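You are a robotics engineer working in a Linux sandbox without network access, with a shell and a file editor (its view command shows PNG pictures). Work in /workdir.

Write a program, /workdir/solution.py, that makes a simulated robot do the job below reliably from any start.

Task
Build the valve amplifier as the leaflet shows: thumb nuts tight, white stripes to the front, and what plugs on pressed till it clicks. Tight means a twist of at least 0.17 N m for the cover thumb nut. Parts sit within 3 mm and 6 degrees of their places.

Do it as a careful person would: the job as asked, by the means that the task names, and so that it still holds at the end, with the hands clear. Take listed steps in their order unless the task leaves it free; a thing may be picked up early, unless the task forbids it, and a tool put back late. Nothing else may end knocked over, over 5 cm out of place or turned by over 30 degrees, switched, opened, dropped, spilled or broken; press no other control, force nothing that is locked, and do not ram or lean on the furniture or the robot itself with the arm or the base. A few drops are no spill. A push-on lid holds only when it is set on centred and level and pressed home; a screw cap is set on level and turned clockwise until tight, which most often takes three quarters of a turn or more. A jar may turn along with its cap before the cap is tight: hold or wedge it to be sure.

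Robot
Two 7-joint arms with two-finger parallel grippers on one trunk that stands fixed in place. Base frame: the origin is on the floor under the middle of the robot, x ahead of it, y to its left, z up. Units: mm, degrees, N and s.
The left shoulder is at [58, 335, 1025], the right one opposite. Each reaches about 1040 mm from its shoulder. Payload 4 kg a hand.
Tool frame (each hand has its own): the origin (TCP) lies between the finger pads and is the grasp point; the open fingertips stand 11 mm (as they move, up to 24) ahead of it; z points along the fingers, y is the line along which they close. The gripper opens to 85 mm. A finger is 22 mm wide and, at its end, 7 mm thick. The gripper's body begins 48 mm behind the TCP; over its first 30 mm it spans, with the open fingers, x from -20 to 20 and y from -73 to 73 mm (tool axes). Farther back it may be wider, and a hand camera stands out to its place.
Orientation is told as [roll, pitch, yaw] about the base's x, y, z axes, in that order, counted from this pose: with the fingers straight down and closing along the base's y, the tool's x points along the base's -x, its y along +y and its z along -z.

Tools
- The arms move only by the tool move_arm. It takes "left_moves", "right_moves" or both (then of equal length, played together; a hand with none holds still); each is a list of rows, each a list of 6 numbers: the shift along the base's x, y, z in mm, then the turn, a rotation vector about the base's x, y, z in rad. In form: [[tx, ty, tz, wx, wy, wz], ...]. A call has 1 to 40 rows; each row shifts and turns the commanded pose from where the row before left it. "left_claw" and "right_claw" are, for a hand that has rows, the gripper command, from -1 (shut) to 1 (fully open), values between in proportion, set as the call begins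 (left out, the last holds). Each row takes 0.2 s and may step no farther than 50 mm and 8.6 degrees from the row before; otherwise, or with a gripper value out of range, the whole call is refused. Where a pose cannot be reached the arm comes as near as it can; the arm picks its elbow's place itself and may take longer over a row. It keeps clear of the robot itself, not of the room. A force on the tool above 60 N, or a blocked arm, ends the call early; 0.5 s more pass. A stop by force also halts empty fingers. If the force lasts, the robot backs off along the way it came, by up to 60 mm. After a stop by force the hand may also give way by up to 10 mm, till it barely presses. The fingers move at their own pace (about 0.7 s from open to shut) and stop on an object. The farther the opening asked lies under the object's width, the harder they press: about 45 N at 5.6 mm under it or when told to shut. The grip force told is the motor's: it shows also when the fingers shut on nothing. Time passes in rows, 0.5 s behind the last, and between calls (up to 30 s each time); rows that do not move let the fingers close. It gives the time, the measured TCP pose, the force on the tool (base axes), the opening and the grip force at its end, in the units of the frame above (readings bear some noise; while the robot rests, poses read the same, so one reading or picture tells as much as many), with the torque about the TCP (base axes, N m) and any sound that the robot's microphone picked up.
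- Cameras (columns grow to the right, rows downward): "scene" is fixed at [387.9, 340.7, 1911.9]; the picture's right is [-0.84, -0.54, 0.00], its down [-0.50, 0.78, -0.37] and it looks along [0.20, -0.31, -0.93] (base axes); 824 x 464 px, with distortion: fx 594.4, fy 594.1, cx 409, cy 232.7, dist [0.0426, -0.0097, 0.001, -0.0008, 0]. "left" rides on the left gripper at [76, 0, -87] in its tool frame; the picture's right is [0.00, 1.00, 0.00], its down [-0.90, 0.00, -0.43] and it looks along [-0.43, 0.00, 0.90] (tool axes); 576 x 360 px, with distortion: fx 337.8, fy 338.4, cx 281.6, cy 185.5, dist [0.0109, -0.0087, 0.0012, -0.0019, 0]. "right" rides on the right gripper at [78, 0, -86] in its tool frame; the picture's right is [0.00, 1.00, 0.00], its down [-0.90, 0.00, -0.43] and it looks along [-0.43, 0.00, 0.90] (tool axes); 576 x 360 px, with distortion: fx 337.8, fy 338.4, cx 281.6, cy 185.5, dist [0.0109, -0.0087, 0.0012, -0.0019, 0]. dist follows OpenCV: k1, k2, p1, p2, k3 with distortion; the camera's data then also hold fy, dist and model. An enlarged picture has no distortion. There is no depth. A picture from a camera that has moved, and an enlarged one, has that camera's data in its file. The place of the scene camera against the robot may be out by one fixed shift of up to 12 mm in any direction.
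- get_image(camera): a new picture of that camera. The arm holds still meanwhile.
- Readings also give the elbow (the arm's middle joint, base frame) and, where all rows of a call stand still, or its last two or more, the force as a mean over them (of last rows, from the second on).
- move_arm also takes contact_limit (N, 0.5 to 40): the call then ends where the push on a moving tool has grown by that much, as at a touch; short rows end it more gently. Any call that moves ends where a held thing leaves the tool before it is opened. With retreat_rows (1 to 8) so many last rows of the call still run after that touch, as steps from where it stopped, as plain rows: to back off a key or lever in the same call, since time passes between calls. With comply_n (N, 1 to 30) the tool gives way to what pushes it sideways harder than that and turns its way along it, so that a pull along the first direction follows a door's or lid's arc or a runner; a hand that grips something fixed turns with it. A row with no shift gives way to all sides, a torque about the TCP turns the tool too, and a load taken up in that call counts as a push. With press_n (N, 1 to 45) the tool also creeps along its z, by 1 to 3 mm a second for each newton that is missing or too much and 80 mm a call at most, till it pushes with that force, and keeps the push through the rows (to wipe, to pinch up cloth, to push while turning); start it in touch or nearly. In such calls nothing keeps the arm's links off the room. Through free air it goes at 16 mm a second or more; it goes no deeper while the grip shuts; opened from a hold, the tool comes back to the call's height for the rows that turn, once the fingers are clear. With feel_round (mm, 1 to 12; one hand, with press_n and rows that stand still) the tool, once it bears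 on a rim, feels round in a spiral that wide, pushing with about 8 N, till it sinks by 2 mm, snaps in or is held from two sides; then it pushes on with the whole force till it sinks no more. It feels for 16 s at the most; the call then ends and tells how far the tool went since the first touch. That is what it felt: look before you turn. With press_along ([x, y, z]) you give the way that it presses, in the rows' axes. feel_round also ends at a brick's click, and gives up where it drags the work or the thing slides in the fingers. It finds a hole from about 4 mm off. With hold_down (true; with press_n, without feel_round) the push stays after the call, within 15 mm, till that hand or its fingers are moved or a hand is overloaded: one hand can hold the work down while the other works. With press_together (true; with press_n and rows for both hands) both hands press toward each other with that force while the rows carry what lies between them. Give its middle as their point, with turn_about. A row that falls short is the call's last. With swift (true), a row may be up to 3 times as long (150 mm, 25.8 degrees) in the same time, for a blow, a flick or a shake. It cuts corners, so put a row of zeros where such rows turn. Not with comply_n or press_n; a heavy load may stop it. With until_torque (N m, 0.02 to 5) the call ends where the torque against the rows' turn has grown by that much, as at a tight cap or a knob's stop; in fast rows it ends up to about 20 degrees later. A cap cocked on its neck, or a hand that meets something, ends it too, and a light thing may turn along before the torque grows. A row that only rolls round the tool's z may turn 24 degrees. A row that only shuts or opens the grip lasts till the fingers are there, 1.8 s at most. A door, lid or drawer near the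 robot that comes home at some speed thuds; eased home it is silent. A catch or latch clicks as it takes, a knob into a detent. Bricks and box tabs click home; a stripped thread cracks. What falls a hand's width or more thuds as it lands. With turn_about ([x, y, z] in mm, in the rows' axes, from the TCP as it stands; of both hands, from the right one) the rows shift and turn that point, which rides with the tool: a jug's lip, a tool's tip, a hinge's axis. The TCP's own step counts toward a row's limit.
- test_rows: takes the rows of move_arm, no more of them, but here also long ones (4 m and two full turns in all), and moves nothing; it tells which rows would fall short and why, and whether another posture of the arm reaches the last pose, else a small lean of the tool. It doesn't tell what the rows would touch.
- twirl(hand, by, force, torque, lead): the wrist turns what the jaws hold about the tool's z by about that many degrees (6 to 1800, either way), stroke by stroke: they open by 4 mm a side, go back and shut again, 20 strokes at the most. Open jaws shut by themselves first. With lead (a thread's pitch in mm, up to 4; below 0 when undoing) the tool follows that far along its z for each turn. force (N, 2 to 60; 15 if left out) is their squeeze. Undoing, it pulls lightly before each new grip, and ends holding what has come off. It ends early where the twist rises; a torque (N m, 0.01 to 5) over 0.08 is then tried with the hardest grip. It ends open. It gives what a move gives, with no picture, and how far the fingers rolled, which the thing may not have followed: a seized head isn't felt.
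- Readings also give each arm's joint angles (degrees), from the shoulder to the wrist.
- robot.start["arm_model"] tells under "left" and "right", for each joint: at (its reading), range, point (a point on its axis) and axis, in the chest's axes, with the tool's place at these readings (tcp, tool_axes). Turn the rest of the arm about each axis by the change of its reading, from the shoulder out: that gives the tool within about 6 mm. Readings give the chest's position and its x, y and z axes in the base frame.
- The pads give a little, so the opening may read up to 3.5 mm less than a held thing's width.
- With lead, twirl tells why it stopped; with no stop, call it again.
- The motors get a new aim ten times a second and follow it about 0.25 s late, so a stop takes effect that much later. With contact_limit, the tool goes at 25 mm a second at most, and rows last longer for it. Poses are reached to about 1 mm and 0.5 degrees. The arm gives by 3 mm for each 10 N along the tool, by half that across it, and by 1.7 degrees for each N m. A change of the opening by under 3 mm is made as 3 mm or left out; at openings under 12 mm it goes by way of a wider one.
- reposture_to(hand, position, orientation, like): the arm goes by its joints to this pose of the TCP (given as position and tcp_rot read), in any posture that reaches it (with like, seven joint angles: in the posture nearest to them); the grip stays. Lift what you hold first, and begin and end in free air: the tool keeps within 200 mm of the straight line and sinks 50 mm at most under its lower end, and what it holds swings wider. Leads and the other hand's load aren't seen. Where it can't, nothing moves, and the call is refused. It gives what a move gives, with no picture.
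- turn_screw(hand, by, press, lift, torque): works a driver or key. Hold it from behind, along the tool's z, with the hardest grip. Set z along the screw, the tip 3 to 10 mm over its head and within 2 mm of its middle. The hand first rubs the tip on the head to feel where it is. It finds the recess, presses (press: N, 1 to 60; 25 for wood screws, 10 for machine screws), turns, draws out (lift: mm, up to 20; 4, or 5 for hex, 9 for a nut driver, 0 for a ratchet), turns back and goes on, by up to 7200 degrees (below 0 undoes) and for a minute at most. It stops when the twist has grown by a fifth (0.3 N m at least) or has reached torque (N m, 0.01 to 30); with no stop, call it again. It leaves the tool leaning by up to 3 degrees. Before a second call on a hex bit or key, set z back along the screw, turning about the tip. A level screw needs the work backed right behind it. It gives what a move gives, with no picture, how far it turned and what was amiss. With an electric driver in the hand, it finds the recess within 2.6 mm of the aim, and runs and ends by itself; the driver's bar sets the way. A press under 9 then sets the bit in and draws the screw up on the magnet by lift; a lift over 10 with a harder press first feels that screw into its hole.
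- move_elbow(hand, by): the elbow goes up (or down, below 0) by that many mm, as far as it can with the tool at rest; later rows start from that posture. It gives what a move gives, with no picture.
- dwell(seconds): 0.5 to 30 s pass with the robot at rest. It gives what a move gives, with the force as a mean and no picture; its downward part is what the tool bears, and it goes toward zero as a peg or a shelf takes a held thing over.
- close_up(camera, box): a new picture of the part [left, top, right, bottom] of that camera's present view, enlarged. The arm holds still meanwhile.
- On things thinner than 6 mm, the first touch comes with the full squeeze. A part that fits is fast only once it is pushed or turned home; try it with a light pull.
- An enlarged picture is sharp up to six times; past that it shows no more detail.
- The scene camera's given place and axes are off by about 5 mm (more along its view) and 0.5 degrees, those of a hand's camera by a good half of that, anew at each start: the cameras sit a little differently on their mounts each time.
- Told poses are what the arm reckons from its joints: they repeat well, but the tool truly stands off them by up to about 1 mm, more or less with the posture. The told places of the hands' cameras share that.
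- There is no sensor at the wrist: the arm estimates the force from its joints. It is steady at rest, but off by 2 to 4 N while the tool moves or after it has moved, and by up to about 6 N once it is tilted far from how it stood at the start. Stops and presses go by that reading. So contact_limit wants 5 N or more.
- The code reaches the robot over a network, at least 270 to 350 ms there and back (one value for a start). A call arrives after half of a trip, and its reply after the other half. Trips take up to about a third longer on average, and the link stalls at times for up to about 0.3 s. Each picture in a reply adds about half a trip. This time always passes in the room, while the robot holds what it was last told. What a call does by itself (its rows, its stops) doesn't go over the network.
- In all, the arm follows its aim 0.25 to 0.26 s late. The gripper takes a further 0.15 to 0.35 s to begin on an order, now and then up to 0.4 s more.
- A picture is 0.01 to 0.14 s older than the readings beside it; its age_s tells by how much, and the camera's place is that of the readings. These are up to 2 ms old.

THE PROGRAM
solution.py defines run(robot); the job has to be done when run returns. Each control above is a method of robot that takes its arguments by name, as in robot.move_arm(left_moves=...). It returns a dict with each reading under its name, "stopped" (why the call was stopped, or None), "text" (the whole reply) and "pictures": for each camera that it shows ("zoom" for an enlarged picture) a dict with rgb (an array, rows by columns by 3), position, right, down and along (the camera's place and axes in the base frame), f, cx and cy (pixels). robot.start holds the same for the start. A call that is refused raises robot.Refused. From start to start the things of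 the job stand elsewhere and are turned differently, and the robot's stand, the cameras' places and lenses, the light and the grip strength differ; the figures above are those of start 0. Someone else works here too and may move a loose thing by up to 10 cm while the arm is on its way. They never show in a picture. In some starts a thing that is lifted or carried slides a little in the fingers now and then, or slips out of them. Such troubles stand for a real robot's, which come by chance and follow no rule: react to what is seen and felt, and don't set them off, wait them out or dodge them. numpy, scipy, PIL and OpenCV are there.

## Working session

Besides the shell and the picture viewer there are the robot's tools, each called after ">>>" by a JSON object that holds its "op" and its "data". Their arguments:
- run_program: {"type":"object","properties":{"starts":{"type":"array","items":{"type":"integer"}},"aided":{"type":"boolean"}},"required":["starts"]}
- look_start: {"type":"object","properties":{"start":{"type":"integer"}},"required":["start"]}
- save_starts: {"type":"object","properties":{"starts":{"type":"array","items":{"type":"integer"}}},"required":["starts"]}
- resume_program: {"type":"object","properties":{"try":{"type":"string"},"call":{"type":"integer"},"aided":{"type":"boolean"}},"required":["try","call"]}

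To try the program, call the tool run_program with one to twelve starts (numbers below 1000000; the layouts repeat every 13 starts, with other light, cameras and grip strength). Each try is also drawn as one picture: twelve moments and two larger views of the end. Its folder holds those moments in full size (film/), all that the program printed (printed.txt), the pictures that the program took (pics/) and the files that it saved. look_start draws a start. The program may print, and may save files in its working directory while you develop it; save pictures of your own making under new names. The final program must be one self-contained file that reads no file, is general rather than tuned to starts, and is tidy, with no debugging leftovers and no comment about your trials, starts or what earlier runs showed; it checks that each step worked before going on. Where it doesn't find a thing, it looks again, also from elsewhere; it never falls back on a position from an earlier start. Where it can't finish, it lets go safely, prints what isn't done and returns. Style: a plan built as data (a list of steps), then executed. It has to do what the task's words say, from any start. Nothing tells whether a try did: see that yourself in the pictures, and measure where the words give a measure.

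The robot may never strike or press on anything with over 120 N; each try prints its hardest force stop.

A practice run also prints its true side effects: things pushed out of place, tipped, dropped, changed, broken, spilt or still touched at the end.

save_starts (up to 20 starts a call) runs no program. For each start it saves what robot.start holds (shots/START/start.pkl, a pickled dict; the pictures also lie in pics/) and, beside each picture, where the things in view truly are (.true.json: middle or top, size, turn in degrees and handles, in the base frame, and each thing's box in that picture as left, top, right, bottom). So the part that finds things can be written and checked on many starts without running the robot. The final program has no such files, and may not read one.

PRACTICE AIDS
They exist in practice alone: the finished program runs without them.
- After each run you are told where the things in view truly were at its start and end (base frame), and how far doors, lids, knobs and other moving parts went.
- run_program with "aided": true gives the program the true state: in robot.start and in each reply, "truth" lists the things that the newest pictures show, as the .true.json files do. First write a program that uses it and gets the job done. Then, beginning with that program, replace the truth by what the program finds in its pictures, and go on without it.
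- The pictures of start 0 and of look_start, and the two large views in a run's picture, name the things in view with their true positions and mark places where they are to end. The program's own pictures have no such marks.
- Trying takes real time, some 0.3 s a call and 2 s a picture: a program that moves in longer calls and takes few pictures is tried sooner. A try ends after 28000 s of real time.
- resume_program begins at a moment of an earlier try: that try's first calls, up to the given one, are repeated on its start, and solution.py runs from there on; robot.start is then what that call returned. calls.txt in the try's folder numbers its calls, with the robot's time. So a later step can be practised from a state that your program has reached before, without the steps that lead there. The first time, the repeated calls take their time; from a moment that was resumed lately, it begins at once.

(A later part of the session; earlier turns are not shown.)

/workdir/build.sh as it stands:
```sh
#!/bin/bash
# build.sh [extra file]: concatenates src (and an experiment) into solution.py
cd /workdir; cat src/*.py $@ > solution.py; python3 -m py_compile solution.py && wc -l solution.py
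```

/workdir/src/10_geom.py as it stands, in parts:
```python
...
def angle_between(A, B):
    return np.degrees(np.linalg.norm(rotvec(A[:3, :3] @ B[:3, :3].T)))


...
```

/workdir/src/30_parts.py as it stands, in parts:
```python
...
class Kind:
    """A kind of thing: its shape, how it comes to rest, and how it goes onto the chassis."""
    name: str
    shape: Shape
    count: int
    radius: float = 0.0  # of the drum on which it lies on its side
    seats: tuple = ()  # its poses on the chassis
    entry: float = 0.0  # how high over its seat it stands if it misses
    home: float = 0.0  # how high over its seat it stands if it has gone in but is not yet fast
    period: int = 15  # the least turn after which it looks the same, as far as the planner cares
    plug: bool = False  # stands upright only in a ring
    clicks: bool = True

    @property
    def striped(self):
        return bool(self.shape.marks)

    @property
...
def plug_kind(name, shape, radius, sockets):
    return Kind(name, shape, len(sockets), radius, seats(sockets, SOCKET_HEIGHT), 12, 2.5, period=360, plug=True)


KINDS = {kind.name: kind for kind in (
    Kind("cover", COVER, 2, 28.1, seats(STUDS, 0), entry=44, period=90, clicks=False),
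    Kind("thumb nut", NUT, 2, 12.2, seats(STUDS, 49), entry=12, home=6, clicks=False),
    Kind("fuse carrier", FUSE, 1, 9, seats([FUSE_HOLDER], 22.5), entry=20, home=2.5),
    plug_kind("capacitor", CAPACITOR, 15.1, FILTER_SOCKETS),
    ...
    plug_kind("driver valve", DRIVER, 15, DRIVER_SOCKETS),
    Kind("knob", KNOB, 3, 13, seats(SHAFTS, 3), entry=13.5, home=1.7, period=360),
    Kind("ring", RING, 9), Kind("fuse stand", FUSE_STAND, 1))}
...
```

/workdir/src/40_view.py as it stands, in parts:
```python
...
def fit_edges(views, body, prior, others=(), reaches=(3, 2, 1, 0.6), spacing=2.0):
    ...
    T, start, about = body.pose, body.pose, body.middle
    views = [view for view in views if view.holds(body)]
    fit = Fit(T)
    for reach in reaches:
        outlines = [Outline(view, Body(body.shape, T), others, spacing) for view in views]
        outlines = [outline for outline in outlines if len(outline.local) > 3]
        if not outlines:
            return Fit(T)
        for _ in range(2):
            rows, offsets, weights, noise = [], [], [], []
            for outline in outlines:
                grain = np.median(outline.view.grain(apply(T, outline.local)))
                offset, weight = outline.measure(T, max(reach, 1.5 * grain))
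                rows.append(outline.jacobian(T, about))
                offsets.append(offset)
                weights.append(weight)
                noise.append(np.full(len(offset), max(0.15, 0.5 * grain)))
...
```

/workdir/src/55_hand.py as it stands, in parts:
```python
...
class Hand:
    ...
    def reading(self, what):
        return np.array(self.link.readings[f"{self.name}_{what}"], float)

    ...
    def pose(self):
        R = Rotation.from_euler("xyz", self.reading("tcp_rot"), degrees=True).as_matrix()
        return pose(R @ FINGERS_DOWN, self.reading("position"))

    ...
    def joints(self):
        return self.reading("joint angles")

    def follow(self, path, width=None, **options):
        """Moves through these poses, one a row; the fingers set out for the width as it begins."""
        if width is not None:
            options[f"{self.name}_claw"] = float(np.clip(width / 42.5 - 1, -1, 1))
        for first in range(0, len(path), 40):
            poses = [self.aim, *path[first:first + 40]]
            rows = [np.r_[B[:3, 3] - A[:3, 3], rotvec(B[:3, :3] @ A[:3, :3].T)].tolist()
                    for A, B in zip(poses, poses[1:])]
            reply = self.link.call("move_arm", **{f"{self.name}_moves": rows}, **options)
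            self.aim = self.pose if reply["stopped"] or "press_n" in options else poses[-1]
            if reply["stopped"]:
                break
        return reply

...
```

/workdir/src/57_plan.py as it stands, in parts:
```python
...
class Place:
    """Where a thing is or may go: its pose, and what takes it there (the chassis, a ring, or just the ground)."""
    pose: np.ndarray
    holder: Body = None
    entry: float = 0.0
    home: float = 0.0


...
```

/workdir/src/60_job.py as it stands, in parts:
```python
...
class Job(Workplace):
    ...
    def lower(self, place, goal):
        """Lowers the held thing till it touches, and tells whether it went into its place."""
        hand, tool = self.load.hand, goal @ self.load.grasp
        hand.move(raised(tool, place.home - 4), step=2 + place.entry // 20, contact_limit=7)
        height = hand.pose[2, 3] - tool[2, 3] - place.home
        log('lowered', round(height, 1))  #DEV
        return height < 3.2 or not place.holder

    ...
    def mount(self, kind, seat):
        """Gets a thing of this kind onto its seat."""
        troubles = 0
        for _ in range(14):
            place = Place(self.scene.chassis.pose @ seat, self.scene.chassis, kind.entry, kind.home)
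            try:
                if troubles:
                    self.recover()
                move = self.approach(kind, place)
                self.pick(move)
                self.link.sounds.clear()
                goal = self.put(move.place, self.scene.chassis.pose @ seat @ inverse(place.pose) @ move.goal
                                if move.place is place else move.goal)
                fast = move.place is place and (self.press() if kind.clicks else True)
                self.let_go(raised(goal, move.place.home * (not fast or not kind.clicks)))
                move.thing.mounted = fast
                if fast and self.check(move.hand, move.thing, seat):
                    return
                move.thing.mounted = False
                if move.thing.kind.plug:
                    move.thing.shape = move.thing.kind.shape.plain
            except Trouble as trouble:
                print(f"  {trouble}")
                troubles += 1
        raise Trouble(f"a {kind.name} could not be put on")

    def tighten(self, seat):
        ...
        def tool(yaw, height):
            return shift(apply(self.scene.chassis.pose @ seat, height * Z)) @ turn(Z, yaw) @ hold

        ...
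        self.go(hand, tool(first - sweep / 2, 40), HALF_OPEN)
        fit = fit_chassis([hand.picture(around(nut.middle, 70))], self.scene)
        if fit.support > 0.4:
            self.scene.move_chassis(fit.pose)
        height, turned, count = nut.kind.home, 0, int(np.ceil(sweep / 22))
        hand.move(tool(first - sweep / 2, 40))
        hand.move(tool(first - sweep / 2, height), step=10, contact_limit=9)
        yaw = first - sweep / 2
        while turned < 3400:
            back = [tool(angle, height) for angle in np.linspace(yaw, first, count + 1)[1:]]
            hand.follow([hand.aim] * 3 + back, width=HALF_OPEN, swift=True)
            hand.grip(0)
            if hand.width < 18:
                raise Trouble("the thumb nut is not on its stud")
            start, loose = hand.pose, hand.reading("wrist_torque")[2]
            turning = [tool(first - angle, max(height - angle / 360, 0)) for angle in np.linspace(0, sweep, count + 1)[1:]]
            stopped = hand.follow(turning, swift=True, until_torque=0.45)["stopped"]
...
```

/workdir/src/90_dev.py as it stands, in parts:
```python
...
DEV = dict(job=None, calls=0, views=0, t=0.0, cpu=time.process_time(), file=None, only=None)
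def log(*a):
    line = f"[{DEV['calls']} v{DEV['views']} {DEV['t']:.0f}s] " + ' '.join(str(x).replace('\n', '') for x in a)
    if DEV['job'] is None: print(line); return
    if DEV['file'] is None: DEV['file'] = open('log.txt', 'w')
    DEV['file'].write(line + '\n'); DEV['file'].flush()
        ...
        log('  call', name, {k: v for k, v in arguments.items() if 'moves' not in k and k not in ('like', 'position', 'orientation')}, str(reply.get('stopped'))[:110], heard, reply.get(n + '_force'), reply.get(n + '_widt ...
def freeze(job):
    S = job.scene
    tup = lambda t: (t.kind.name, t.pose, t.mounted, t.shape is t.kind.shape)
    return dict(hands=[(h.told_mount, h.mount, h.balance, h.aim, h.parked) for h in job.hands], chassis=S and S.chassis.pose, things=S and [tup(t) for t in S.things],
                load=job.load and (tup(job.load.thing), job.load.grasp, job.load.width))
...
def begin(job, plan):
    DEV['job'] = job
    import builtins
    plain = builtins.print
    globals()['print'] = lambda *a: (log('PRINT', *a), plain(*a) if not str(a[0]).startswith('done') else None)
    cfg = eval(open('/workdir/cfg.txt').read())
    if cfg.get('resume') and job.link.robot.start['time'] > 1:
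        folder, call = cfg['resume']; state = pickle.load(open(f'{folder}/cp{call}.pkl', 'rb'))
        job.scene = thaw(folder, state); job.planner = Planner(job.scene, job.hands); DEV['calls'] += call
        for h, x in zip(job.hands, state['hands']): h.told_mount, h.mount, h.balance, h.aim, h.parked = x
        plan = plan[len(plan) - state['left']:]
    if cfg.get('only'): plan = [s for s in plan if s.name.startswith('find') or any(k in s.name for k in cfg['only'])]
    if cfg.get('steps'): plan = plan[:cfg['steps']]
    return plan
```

View /workdir/runs/017_start4/film.png

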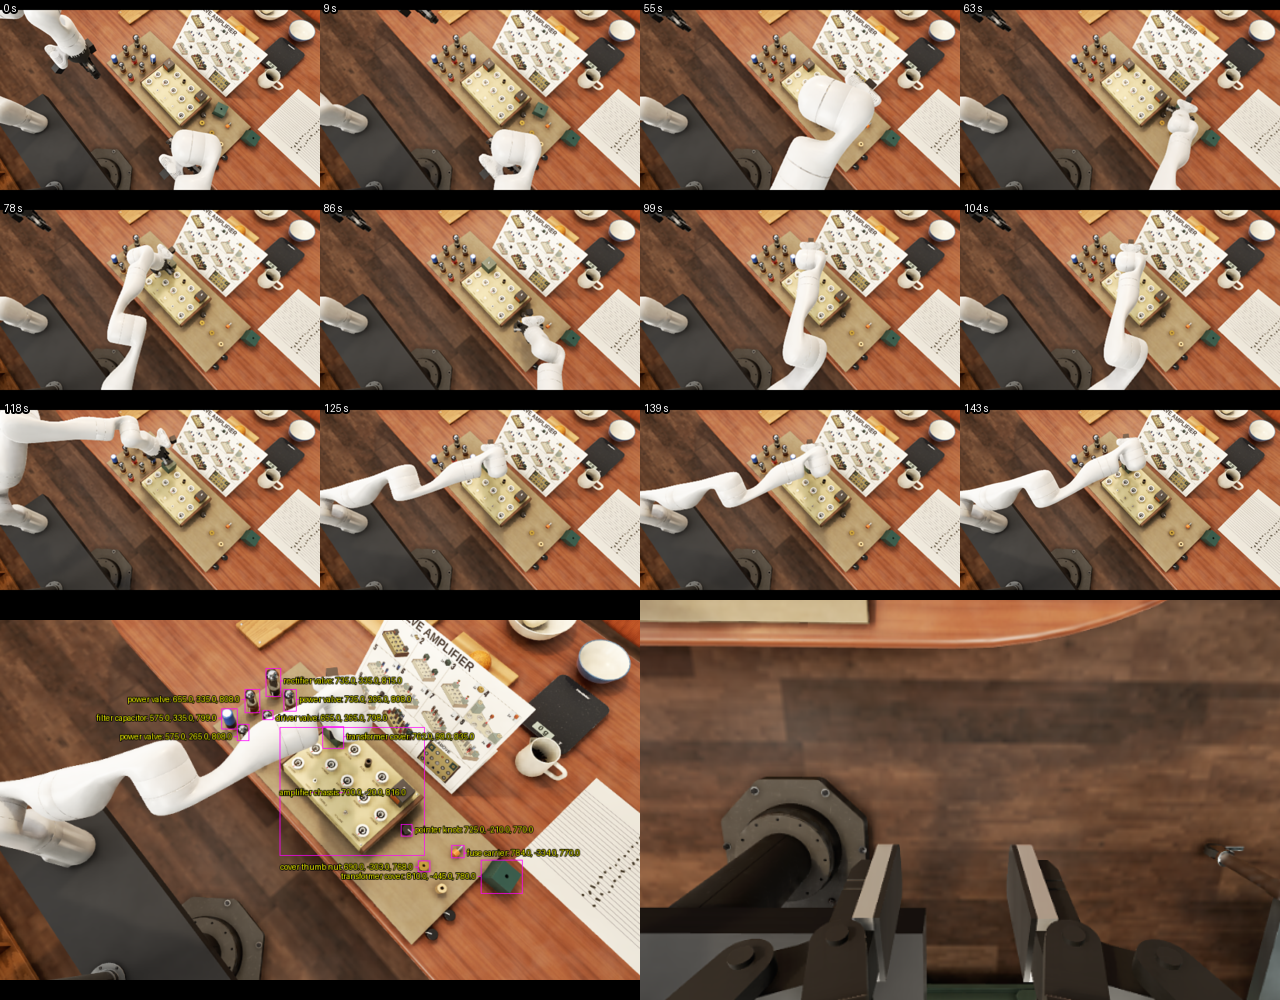

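```bash
cd /workdir && python3 - <<'E'
p='src/55_hand.py'; s=open(p).read()
s=s.replace('''            self.aim = self.pose if reply["stopped"]''','''            moved(self, poses, reply, options)  #DEV
            self.aim = self.pose if reply["stopped"]''')
open(p,'w').write(s)
p='src/90_dev.py'; s=open(p).read()
s=s.replace('''def freeze(job):''','''def moved(h, poses, reply, options):
    extra = [l for l in reply['text'].splitlines() if not l.startswith(('left_', 'right_', 'time', 'chest', 'truth', 'heard', 'stop', 'left joints', 'right joints'))]
    log('    mv', h.name[0], len(poses) - 1, {k[-5:]: round(v, 2) if isinstance(v, float) else v for k, v in options.items()}, 'at', h.pose[:3, 3], 'err', h.pose[:3, 3] - poses[-1][:3, 3], round(angle_between(h.pose, poses[-1]), 1),
        'F', h.reading('force'), 'Mz', h.reading('wrist_torque')[2], 'w', h.width, 'q', h.joints.round().astype(int), str(extra)[:200] if extra else '')
def freeze(job):''')
open(p,'w').write(s)
p='src/30_parts.py'; s=open(p).read()
s=s.replace('''    home: float = 0.0  # how high over its seat it stands if it has gone in but is not yet fast
''','''    gate: float = 0.0  # once it is lower than this, it has gone in
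    home: float = 0.0  # how high over its seat it then comes to rest, till it is made fast
''').replace("SOCKET_HEIGHT), 12, 2.5,","SOCKET_HEIGHT), 12, 6.5, 2.5,").replace("entry=44,","entry=44, gate=3,").replace("entry=12, home=6","entry=12, gate=9, home=6").replace("entry=20, home=2.5","entry=20, gate=16, home=2.5").replace("entry=13.5, home=1.7","entry=13.5, gate=9, home=1.7")
open(p,'w').write(s)
p='src/57_plan.py'; s=open(p).read()
s=s.replace('''    entry: float = 0.0
    home''','''    entry: float = 0.0
    gate: float = 5.0
    home''')
open(p,'w').write(s)
p='src/60_job.py'; s=open(p).read()
s=s.replace("kind.entry, kind.home)","kind.entry, kind.gate, kind.home)").replace('''        height = hand.pose[2, 3] - tool[2, 3] - place.home
''','''        height = hand.pose[2, 3] - tool[2, 3]
''').replace("return height < 3.2 or","return height < place.gate or")
s=s.replace("while turned < 3400:","while turned < 500:").replace("for _ in range(14):","for _ in range(2):")
open(p,'w').write(s)
p='src/90_dev.py'; s=open(p).read()
s=s.replace("    cfg = eval(open('/workdir/cfg.txt').read())\n","    cfg = eval(open('/workdir/cfg.txt').read()); cfg = cfg.get(int(os.getcwd().split('start')[-1]), cfg)\n")
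open(p,'w').write(s)
E
echo "{4:dict(only=['cover 1','nut 1']),1:dict(only=['capacitor 1']),14:dict(only=['knob 1'])}" > cfg.txt; ./build.sh
```

```text
2285 solution.py
```

>>> {"op": "run_program", "data": {"starts": [1,4,14]}}

```text
start 1: the program ran to its end; ended at 155 s after 73 calls; force stops 0; side effects: none; picture: runs/018_start1/film.png
truly, at the start (base frame, mm): amplifier chassis middle [700.0, -20.0, 816.0], turned -90.0 degrees; transformer cover middle [745.0, -277.0, 785.0], turned -58.0 degrees; transformer cover middle [784.0, -387.0, 785.0], turned -73.0 degrees; rectifier valve middle [735.0, 335.0, 815.0], turned -65.0 degrees; power valve middle [575.0, 265.0, 808.0], turned -120.0 degrees; power valve middle [655.0, 335.0, 808.0], turned -80.0 degrees; power valve middle [655.0, 195.0, 808.0], turned -50.0 degrees; power valve middle [735.0, 265.0, 808.0], turned -105.0 degrees; driver valve middle [575.0, 195.0, 798.0], turned -125.0 degrees; driver valve middle [655.0, 265.0, 798.0], turned -70.0 degrees; filter capacitor middle [735.0, 195.0, 799.0], turned -60.0 degrees; filter capacitor middle [575.0, 335.0, 799.0], turned -115.0 degrees; cover thumb nut middle [690.0, -235.0, 768.0], turned -90.0 degrees; cover thumb nut middle [690.0, -303.0, 768.0], turned -90.0 degrees; fuse carrier middle [813.0, -491.0, 759.0], turned 154.0 degrees; pointer knob middle [539.0, -320.0, 770.0], turned -92.0 degrees
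truly, at the end (base frame, mm): amplifier chassis middle [700.0, -20.0, 816.0], turned -90.0 degrees; transformer cover middle [745.0, -277.0, 785.0], turned -58.0 degrees; transformer cover middle [784.0, -387.0, 785.0], turned -73.0 degrees; rectifier valve middle [735.0, 335.0, 815.0], turned -65.0 degrees; power valve middle [575.0, 265.0, 808.0], turned -120.0 degrees; power valve middle [655.0, 335.0, 808.0], turned -80.0 degrees; power valve middle [655.0, 195.0, 808.0], turned -50.0 degrees; power valve middle [735.0, 265.0, 808.0], turned -105.0 degrees; driver valve middle [575.0, 195.0, 798.0], turned -125.0 degrees; driver valve middle [655.0, 265.0, 798.0], turned -70.0 degrees; filter capacitor middle [762.0, 32.0, 849.0], turned -88.0 degrees; filter capacitor middle [575.0, 335.0, 799.0], turned -115.0 degrees; cover thumb nut middle [690.0, -235.0, 768.0], turned -90.0 degrees; cover thumb nut middle [690.0, -303.0, 768.0], turned -90.0 degrees; fuse carrier middle [813.0, -491.0, 759.0], turned 154.0 degrees; pointer knob middle [539.0, -320.0, 770.0], turned -92.0 degrees
stopped, because a capacitor could not be put on. Not done: put on capacitor 1

start 4: the program crashed; ended at 163 s after 67 calls; force stops 0; side effects: none; picture: runs/018_start4/film.png
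truly, at the start (base frame, mm): amplifier chassis middle [700.0, -20.0, 816.0], turned -90.0 degrees; transformer cover middle [802.0, -250.0, 785.0], turned -70.0 degrees; transformer cover middle [810.0, -445.0, 780.0], turned 10.0 degrees; rectifier valve middle [735.0, 335.0, 815.0], turned -65.0 degrees; power valve middle [575.0, 265.0, 808.0], turned -120.0 degrees; power valve middle [655.0, 335.0, 808.0], turned -80.0 degrees; power valve middle [655.0, 195.0, 808.0], turned -50.0 degrees; power valve middle [735.0, 265.0, 808.0], turned -105.0 degrees; driver valve middle [575.0, 195.0, 798.0], turned -125.0 degrees; driver valve middle [655.0, 265.0, 798.0], turned -70.0 degrees; filter capacitor middle [735.0, 195.0, 799.0], turned -60.0 degrees; filter capacitor middle [575.0, 335.0, 799.0], turned -115.0 degrees; cover thumb nut middle [690.0, -235.0, 768.0], turned -90.0 degrees; cover thumb nut middle [690.0, -303.0, 768.0], turned -90.0 degrees; fuse carrier middle [784.0, -332.0, 770.0], turned -14.0 degrees; pointer knob middle [725.0, -210.0, 770.0], turned 8.0 degrees
truly, at the end (base frame, mm): amplifier chassis middle [670.0, 3.0, 816.0], turned -78.0 degrees; transformer cover middle [707.0, 132.0, 835.0], turned -78.0 degrees; transformer cover middle [809.0, -444.0, 780.0], turned 10.0 degrees; rectifier valve middle [732.0, 338.0, 815.0], turned -65.0 degrees; power valve middle [572.0, 267.0, 808.0], turned -120.0 degrees; power valve middle [652.0, 338.0, 808.0], turned -80.0 degrees; power valve middle [652.0, 198.0, 808.0], turned -50.0 degrees; power valve middle [732.0, 268.0, 808.0], turned -105.0 degrees; driver valve middle [572.0, 197.0, 798.0], turned -125.0 degrees; driver valve middle [652.0, 268.0, 798.0], turned -70.0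 degrees; filter capacitor middle [732.0, 198.0, 799.0], turned -60.0 degrees; filter capacitor middle [572.0, 337.0, 799.0], turned -115.0 degrees; cover thumb nut middle [707.0, 131.0, 871.0], turned 74.0 degrees; cover thumb nut middle [689.0, -300.0, 768.0], turned -90.0 degrees; fuse carrier middle [783.0, -333.0, 770.0], turned -90.0 degrees; pointer knob middle [724.0, -207.0, 770.0], turned 9.0 degrees
stopped, because a thumb nut did not get tight. Not done: tighten thumb nut 1
Traceback (most recent call last):
  File "solution.py", line 2225, in run
    job.finish()
    ~~~~~~~~~~^^
  File "solution.py", line 2194, in finish
    self.park(hand)
    ~~~~~~~~~^^^^^^
  File "solution.py", line 1825, in park
    self.go(hand, tool_pose((400, 500 * hand.side, 1080), 180, -10))
    ~~~~~~~^^^^^^^^^^^^^^^^^^^^^^^^^^^^^^^^^^^^^^^^^^^^^^^^^^^^^^^^^
  File "solution.py", line 1820, in go
    hand.travel(T, self.terrain(), points, width)
    ~~~~~~~~~~~^^^^^^^^^^^^^^^^^^^^^^^^^^^^^^^^^^
  File "solution.py", line 1449, in travel
    raise Trouble(f"the {self.name} hand did not get through: {stopped or 'it fell short'}")
<run_path>.Trouble: the left hand did not get through: stopped in row 5 (left hand): the held thing left the tool; the commanded pose is now the measured one

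start 14: the program ran to its end; ended at 108 s after 50 calls; force stops 0; side effects: none; picture: runs/018_start14/film.png
truly, at the start (base frame, mm): amplifier chassis middle [700.0, -20.0, 816.0], turned -90.0 degrees; transformer cover middle [745.0, -277.0, 785.0], turned -58.0 degrees; transformer cover middle [784.0, -387.0, 785.0], turned -73.0 degrees; rectifier valve middle [735.0, 335.0, 815.0], turned -65.0 degrees; power valve middle [575.0, 265.0, 808.0], turned -120.0 degrees; power valve middle [655.0, 335.0, 808.0], turned -80.0 degrees; power valve middle [655.0, 195.0, 808.0], turned -50.0 degrees; power valve middle [735.0, 265.0, 808.0], turned -105.0 degrees; driver valve middle [575.0, 195.0, 798.0], turned -125.0 degrees; driver valve middle [655.0, 265.0, 798.0], turned -70.0 degrees; filter capacitor middle [735.0, 195.0, 799.0], turned -60.0 degrees; filter capacitor middle [575.0, 335.0, 799.0], turned -115.0 degrees; cover thumb nut middle [690.0, -235.0, 768.0], turned -90.0 degrees; cover thumb nut middle [690.0, -303.0, 768.0], turned -90.0 degrees; fuse carrier middle [813.0, -491.0, 759.0], turned 154.0 degrees; pointer knob middle [539.0, -320.0, 770.0], turned -92.0 degrees
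truly, at the end (base frame, mm): amplifier chassis middle [700.0, -20.0, 816.0], turned -90.0 degrees; transformer cover middle [745.0, -277.0, 785.0], turned -58.0 degrees; transformer cover middle [784.0, -387.0, 785.0], turned -73.0 degrees; rectifier valve middle [735.0, 335.0, 815.0], turned -65.0 degrees; power valve middle [575.0, 265.0, 808.0], turned -120.0 degrees; power valve middle [655.0, 335.0, 808.0], turned -80.0 degrees; power valve middle [655.0, 195.0, 808.0], turned -50.0 degrees; power valve middle [735.0, 265.0, 808.0], turned -105.0 degrees; driver valve middle [575.0, 195.0, 798.0], turned -125.0 degrees; driver valve middle [655.0, 265.0, 798.0], turned -70.0 degrees; filter capacitor middle [735.0, 195.0, 799.0], turned -60.0 degrees; filter capacitor middle [575.0, 335.0, 799.0], turned -115.0 degrees; cover thumb nut middle [690.0, -235.0, 768.0], turned -90.0 degrees; cover thumb nut middle [690.0, -303.0, 768.0], turned -90.0 degrees; fuse carrier middle [813.0, -491.0, 759.0], turned 154.0 degrees; pointer knob middle [539.0, -320.0, 770.0], turned -92.0 degrees
  the knob could not be made out
  the knob could not be made out
stopped, because a knob could not be put on. Not done: put on knob 1
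```

```bash
cd /workdir; ls; wc -l src/*; cat cfg.txt; cat src/55_hand.py
```

```text
__pycache__
ba.py
both.sh
build.sh
cfg.txt
cview.py
data
dev.py
e1.py
e2.py
e3.py
e4.py
e5.py
e6.py
final.sh
gview.py
lib0.py
mont.py
pics
runs
shots
solution.py
src
start0
t1.py
t10.py
t11.py
t12.py
t13.py
t14.py
t15.py
t16.py
t17.py
t18.py
t19.py
t2.py
t20.py
t21.py
t22.py
t23.py
t24.py
t25.py
t3.py
t30.py
t31.py
t32.py
t4.py
t5.py
t6.py
t7.py
t8.py
t9.py
view
xlib.py
    97 src/10_geom.py
   230 src/20_shape.py
   156 src/30_parts.py
   190 src/40_view.py
   104 src/50_arm.py
    71 src/52_room.py
   356 src/53_find.py
   120 src/54_look.py
   193 src/55_hand.py
   258 src/57_plan.py
   450 src/60_job.py
    60 src/90_dev.py
  2285 total
{4:dict(only=['cover 1','nut 1']),1:dict(only=['capacitor 1']),14:dict(only=['knob 1'])}


# ---------------------------------------------------------------------------
# One hand: its readings, its moves and its camera
# ---------------------------------------------------------------------------

class Trouble(Exception):
    """A step did not go as it should; it may be tried again."""


class Link:
    """The robot, with its newest readings and what it has heard."""

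    def __init__(self, robot):
        self.robot, self.readings, self.sounds = robot, dict(robot.start), []

    def call(self, name, **arguments):
        try:
            reply = getattr(self.robot, name)(**arguments)
        except self.robot.Refused as refusal:
            raise Trouble(f"{name} was refused: {refusal}") from refusal
        self.readings.update(reply)
        self.sounds += [line for line in reply["text"].splitlines() if line.startswith("heard")]
        note(self, name, arguments, reply)  #DEV
        return reply


class Hand:
    SIGHT = unit([0, -0.19, 1])  # in the camera's frame: the middle of what it sees above the fingers

    def __init__(self, link, name):
        self.link, self.name = link, name
        start = link.robot.start
        self.side = 1 if name == "left" else -1
        self.arm = Kinematics(start["arm_model"][name], pose(np.transpose(start["chest axes"]), start["chest position"]))
        self.lens = View(link.call("get_image", camera=name)["pictures"][name])
        self.told_mount = self.mount = inverse(self.pose) @ self.lens.told  # the camera in the tool frame
        self.balance = np.ones(3, np.float32)
        self.aim, self.parked = self.pose, False
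        self.retreat = np.array([380, 380 * self.side, 1300])

    def reading(self, what):
        return np.array(self.link.readings[f"{self.name}_{what}"], float)

    @property
    def pose(self):
        R = Rotation.from_euler("xyz", self.reading("tcp_rot"), degrees=True).as_matrix()
        return pose(R @ FINGERS_DOWN, self.reading("position"))

    @property
    def width(self):
        return float(self.reading("width"))

    @property
    def joints(self):
        return self.reading("joint angles")

    def follow(self, path, width=None, **options):
        """Moves through these poses, one a row; the fingers set out for the width as it begins."""
        if width is not None:
            options[f"{self.name}_claw"] = float(np.clip(width / 42.5 - 1, -1, 1))
        for first in range(0, len(path), 40):
            poses = [self.aim, *path[first:first + 40]]
            rows = [np.r_[B[:3, 3] - A[:3, 3], rotvec(B[:3, :3] @ A[:3, :3].T)].tolist()
                    for A, B in zip(poses, poses[1:])]
            reply = self.link.call("move_arm", **{f"{self.name}_moves": rows}, **options)
            moved(self, poses, reply, options)  #DEV
            self.aim = self.pose if reply["stopped"] or "press_n" in options else poses[-1]
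            if reply["stopped"]:
                break
        return reply

    def move(self, *goals, step=45.0, **options):
        """Moves in straight lines through the goals."""
        path = [T for A, B in zip((self.aim, *goals), goals) for T in blend(A, B, step=step)]
        return self.follow(path, **options)

    def grip(self, width):
        return self.follow([self.aim], width=width)

    def ease_off(self):
        """Takes off the push that the hand has on something below it."""
        for _ in range(3):
            push = self.reading("force")[2]
            if push > 7:
                self.move(shift(0.3 * (push - 2) * Z) @ self.aim)
                self.aim = self.pose

    def route(self, goal, terrain, load):
        """The rows to the goal, rolling whichever way the wrist can, with their ease and the last posture."""
        routes = []
        for long_way in (False, True):
            path = terrain.arch(self.aim, goal, load, long_way)
            joints, ease = self.arm.follow(self.joints, path)
            routes.append((path, ease, joints))
            if ease > 5:
                break
        return max(routes, key=lambda route: route[1])

    def strain(self, *goals):
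        """A cost for the way to a goal and on to a second: for long rolls, changes of posture and joint stops."""
        cost, joints, here = 0.0, self.joints, self.aim
        for goal, posture_cost in zip(goals, (4, 25)):
            over = shift(70 * Z) @ goal
            for long_way in (False, True):
                reached, ease = self.arm.follow(joints, [*blend(here, over, long_way, 70, 15), goal, over])
                if ease > 5:
                    cost += 1.5 * long_way + max(15 - ease, 0) / 3
                    break
            else:
                postures, ease = self.arm.postures([over])
                cost, reached = cost + posture_cost, postures.reshape(-1, 7)[ease.argmax()]
            joints, here = reached, over
        return cost

    def travel(self, goal, terrain, load, width=None):
        """Goes through free air, by way of a change of posture if the goal asks for one."""
        path, ease, _ = self.route(goal, terrain, load)
        if ease < 1:
            self.change_posture(goal, terrain, load)
            path = terrain.arch(self.aim, goal, load)
        stopped = self.follow(path, width)["stopped"]
        if stopped or distance(self.pose, goal) > 8 or angle_between(self.pose, goal) > 4:
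            self.aim = self.pose
            raise Trouble(f"the {self.name} hand did not get through: {stopped or 'it fell short'}")

    def change_posture(self, goal, terrain, load):
        """Draws back, and takes the posture from which the goal is easiest to reach."""
        postures, ease = self.arm.postures([goal])
        if ease.max() < 1:
            raise Trouble(f"a pose is out of the {self.name} hand's reach")
        before, after = (pose(T[:3, :3], self.retreat + 230 * T[:3, 2]) for T in (self.aim, goal))
        if self.aim[0, 3] > 520 or self.aim[2, 3] < 1000:
            self.follow(terrain.arch(self.aim, before, load))
        like, _ = self.arm.follow(postures.reshape(-1, 7)[ease.argmax()], terrain.arch(goal, after, load))
        rotation = Rotation.from_matrix(after[:3, :3] @ FINGERS_DOWN).as_euler("xyz", degrees=True)
        self.link.call("reposture_to", hand=self.name, position=after[:3, 3].tolist(), orientation=rotation.tolist(),
                       like=np.clip(like, *self.arm.limits.T).tolist())
        self.aim = self.pose

    def facing(self, T, target, span):
        """The tool's pose, turned like T, from which the camera sees the target at this distance."""
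        return shift(target - apply(T @ self.mount, span * self.SIGHT)) @ T

    def vantages(self, target, span, towards):
        """The poses from which the camera sees the target from this direction."""
        down = pose(FINGERS_DOWN)
        T = twist(np.r_[0, 0, 0, swing((down @ self.mount)[:3, :3] @ self.SIGHT, -towards)], np.zeros(3)) @ down
        return np.array([self.facing(turn(towards, roll) @ T, target, span) for roll in range(0, 360, 30)])

    def close_up(self, box):
        view = View(self.link.call("close_up", camera=self.name, box=box)["pictures"]["zoom"])
        view.rgb, view.tool, view.width = view.rgb * self.balance, self.pose, self.width
        self.locate(view)
        keep(self, view)  #DEV
        return view

    def locate(self, view):
        """Places a view and the hand in it. The camera's told pose is steadier than the tool's."""
        tool = view.told @ inverse(self.told_mount)
        view.pose = tool @ self.mount
        view.hands = [Body(gripper(round(np.clip(view.width + 2, 0, 85))), tool)]

    def picture(self, points):
        """An enlarged picture that holds these points. Later moves start from where it shows the hand to be."""
        self.lens.pose = self.pose @ self.mount
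        pixels, size = self.lens.project(points), self.lens.size
        half = size / 2 * np.clip((np.ptp(pixels, axis=0) / size).max(), 1 / 6, 1)
        middle = np.clip((pixels.min(0) + pixels.max(0)) / 2, half, size - half)
        view = self.close_up(np.round(np.r_[middle - half, middle + half]).astype(int).tolist())
        self.aim = view.hands[0].pose
        return view

    def panorama(self):
        """Two pictures that hold all that the camera sees above the fingers."""
        width, height = self.lens.size.tolist()
        return [self.close_up([int(left * width), 0, int((left + 0.69) * width), int(0.69 * height)]) for left in (0, 0.31)]

    def calibrate(self, views):
        """Finds the camera's true place against the fingers, which must be half open, and its colour balance."""
        mounts = np.array([self.told_mount] + [inverse(view.tool) @ view.told for view in views])
        self.told_mount = pose(Rotation.from_matrix(mounts[:, :3, :3]).mean().as_matrix(), mounts[:, :3, 3].mean(0))
        self.balance = colour_balance(views)
        pads = pad_edges(self.width)
        view = self.picture(apply(self.pose, [(11, y, z) for y in (-44, 44) for z in (-22, 32)]))
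        view.pose, view.hands = self.told_mount, []
        T = slide_to_edges([view], Body(pads, np.eye(4)), lattice((8, 8, 11), 1.5, self.told_mount[:3, :3]))
        fit = fit_edges([view], Body(pads, T), belief(4, 0.001), reaches=(1.5, 1, 0.5, 0.5), spacing=1)
        log('fingers', self.name, round(fit.support, 2), fit.pose[:3, 3], self.balance)  #DEV
        self.mount = inverse(fit.pose) @ self.told_mount if fit.support > 0.5 else self.told_mount
        for view in views:
            view.rgb = view.rgb * self.balance
            self.locate(view)
```

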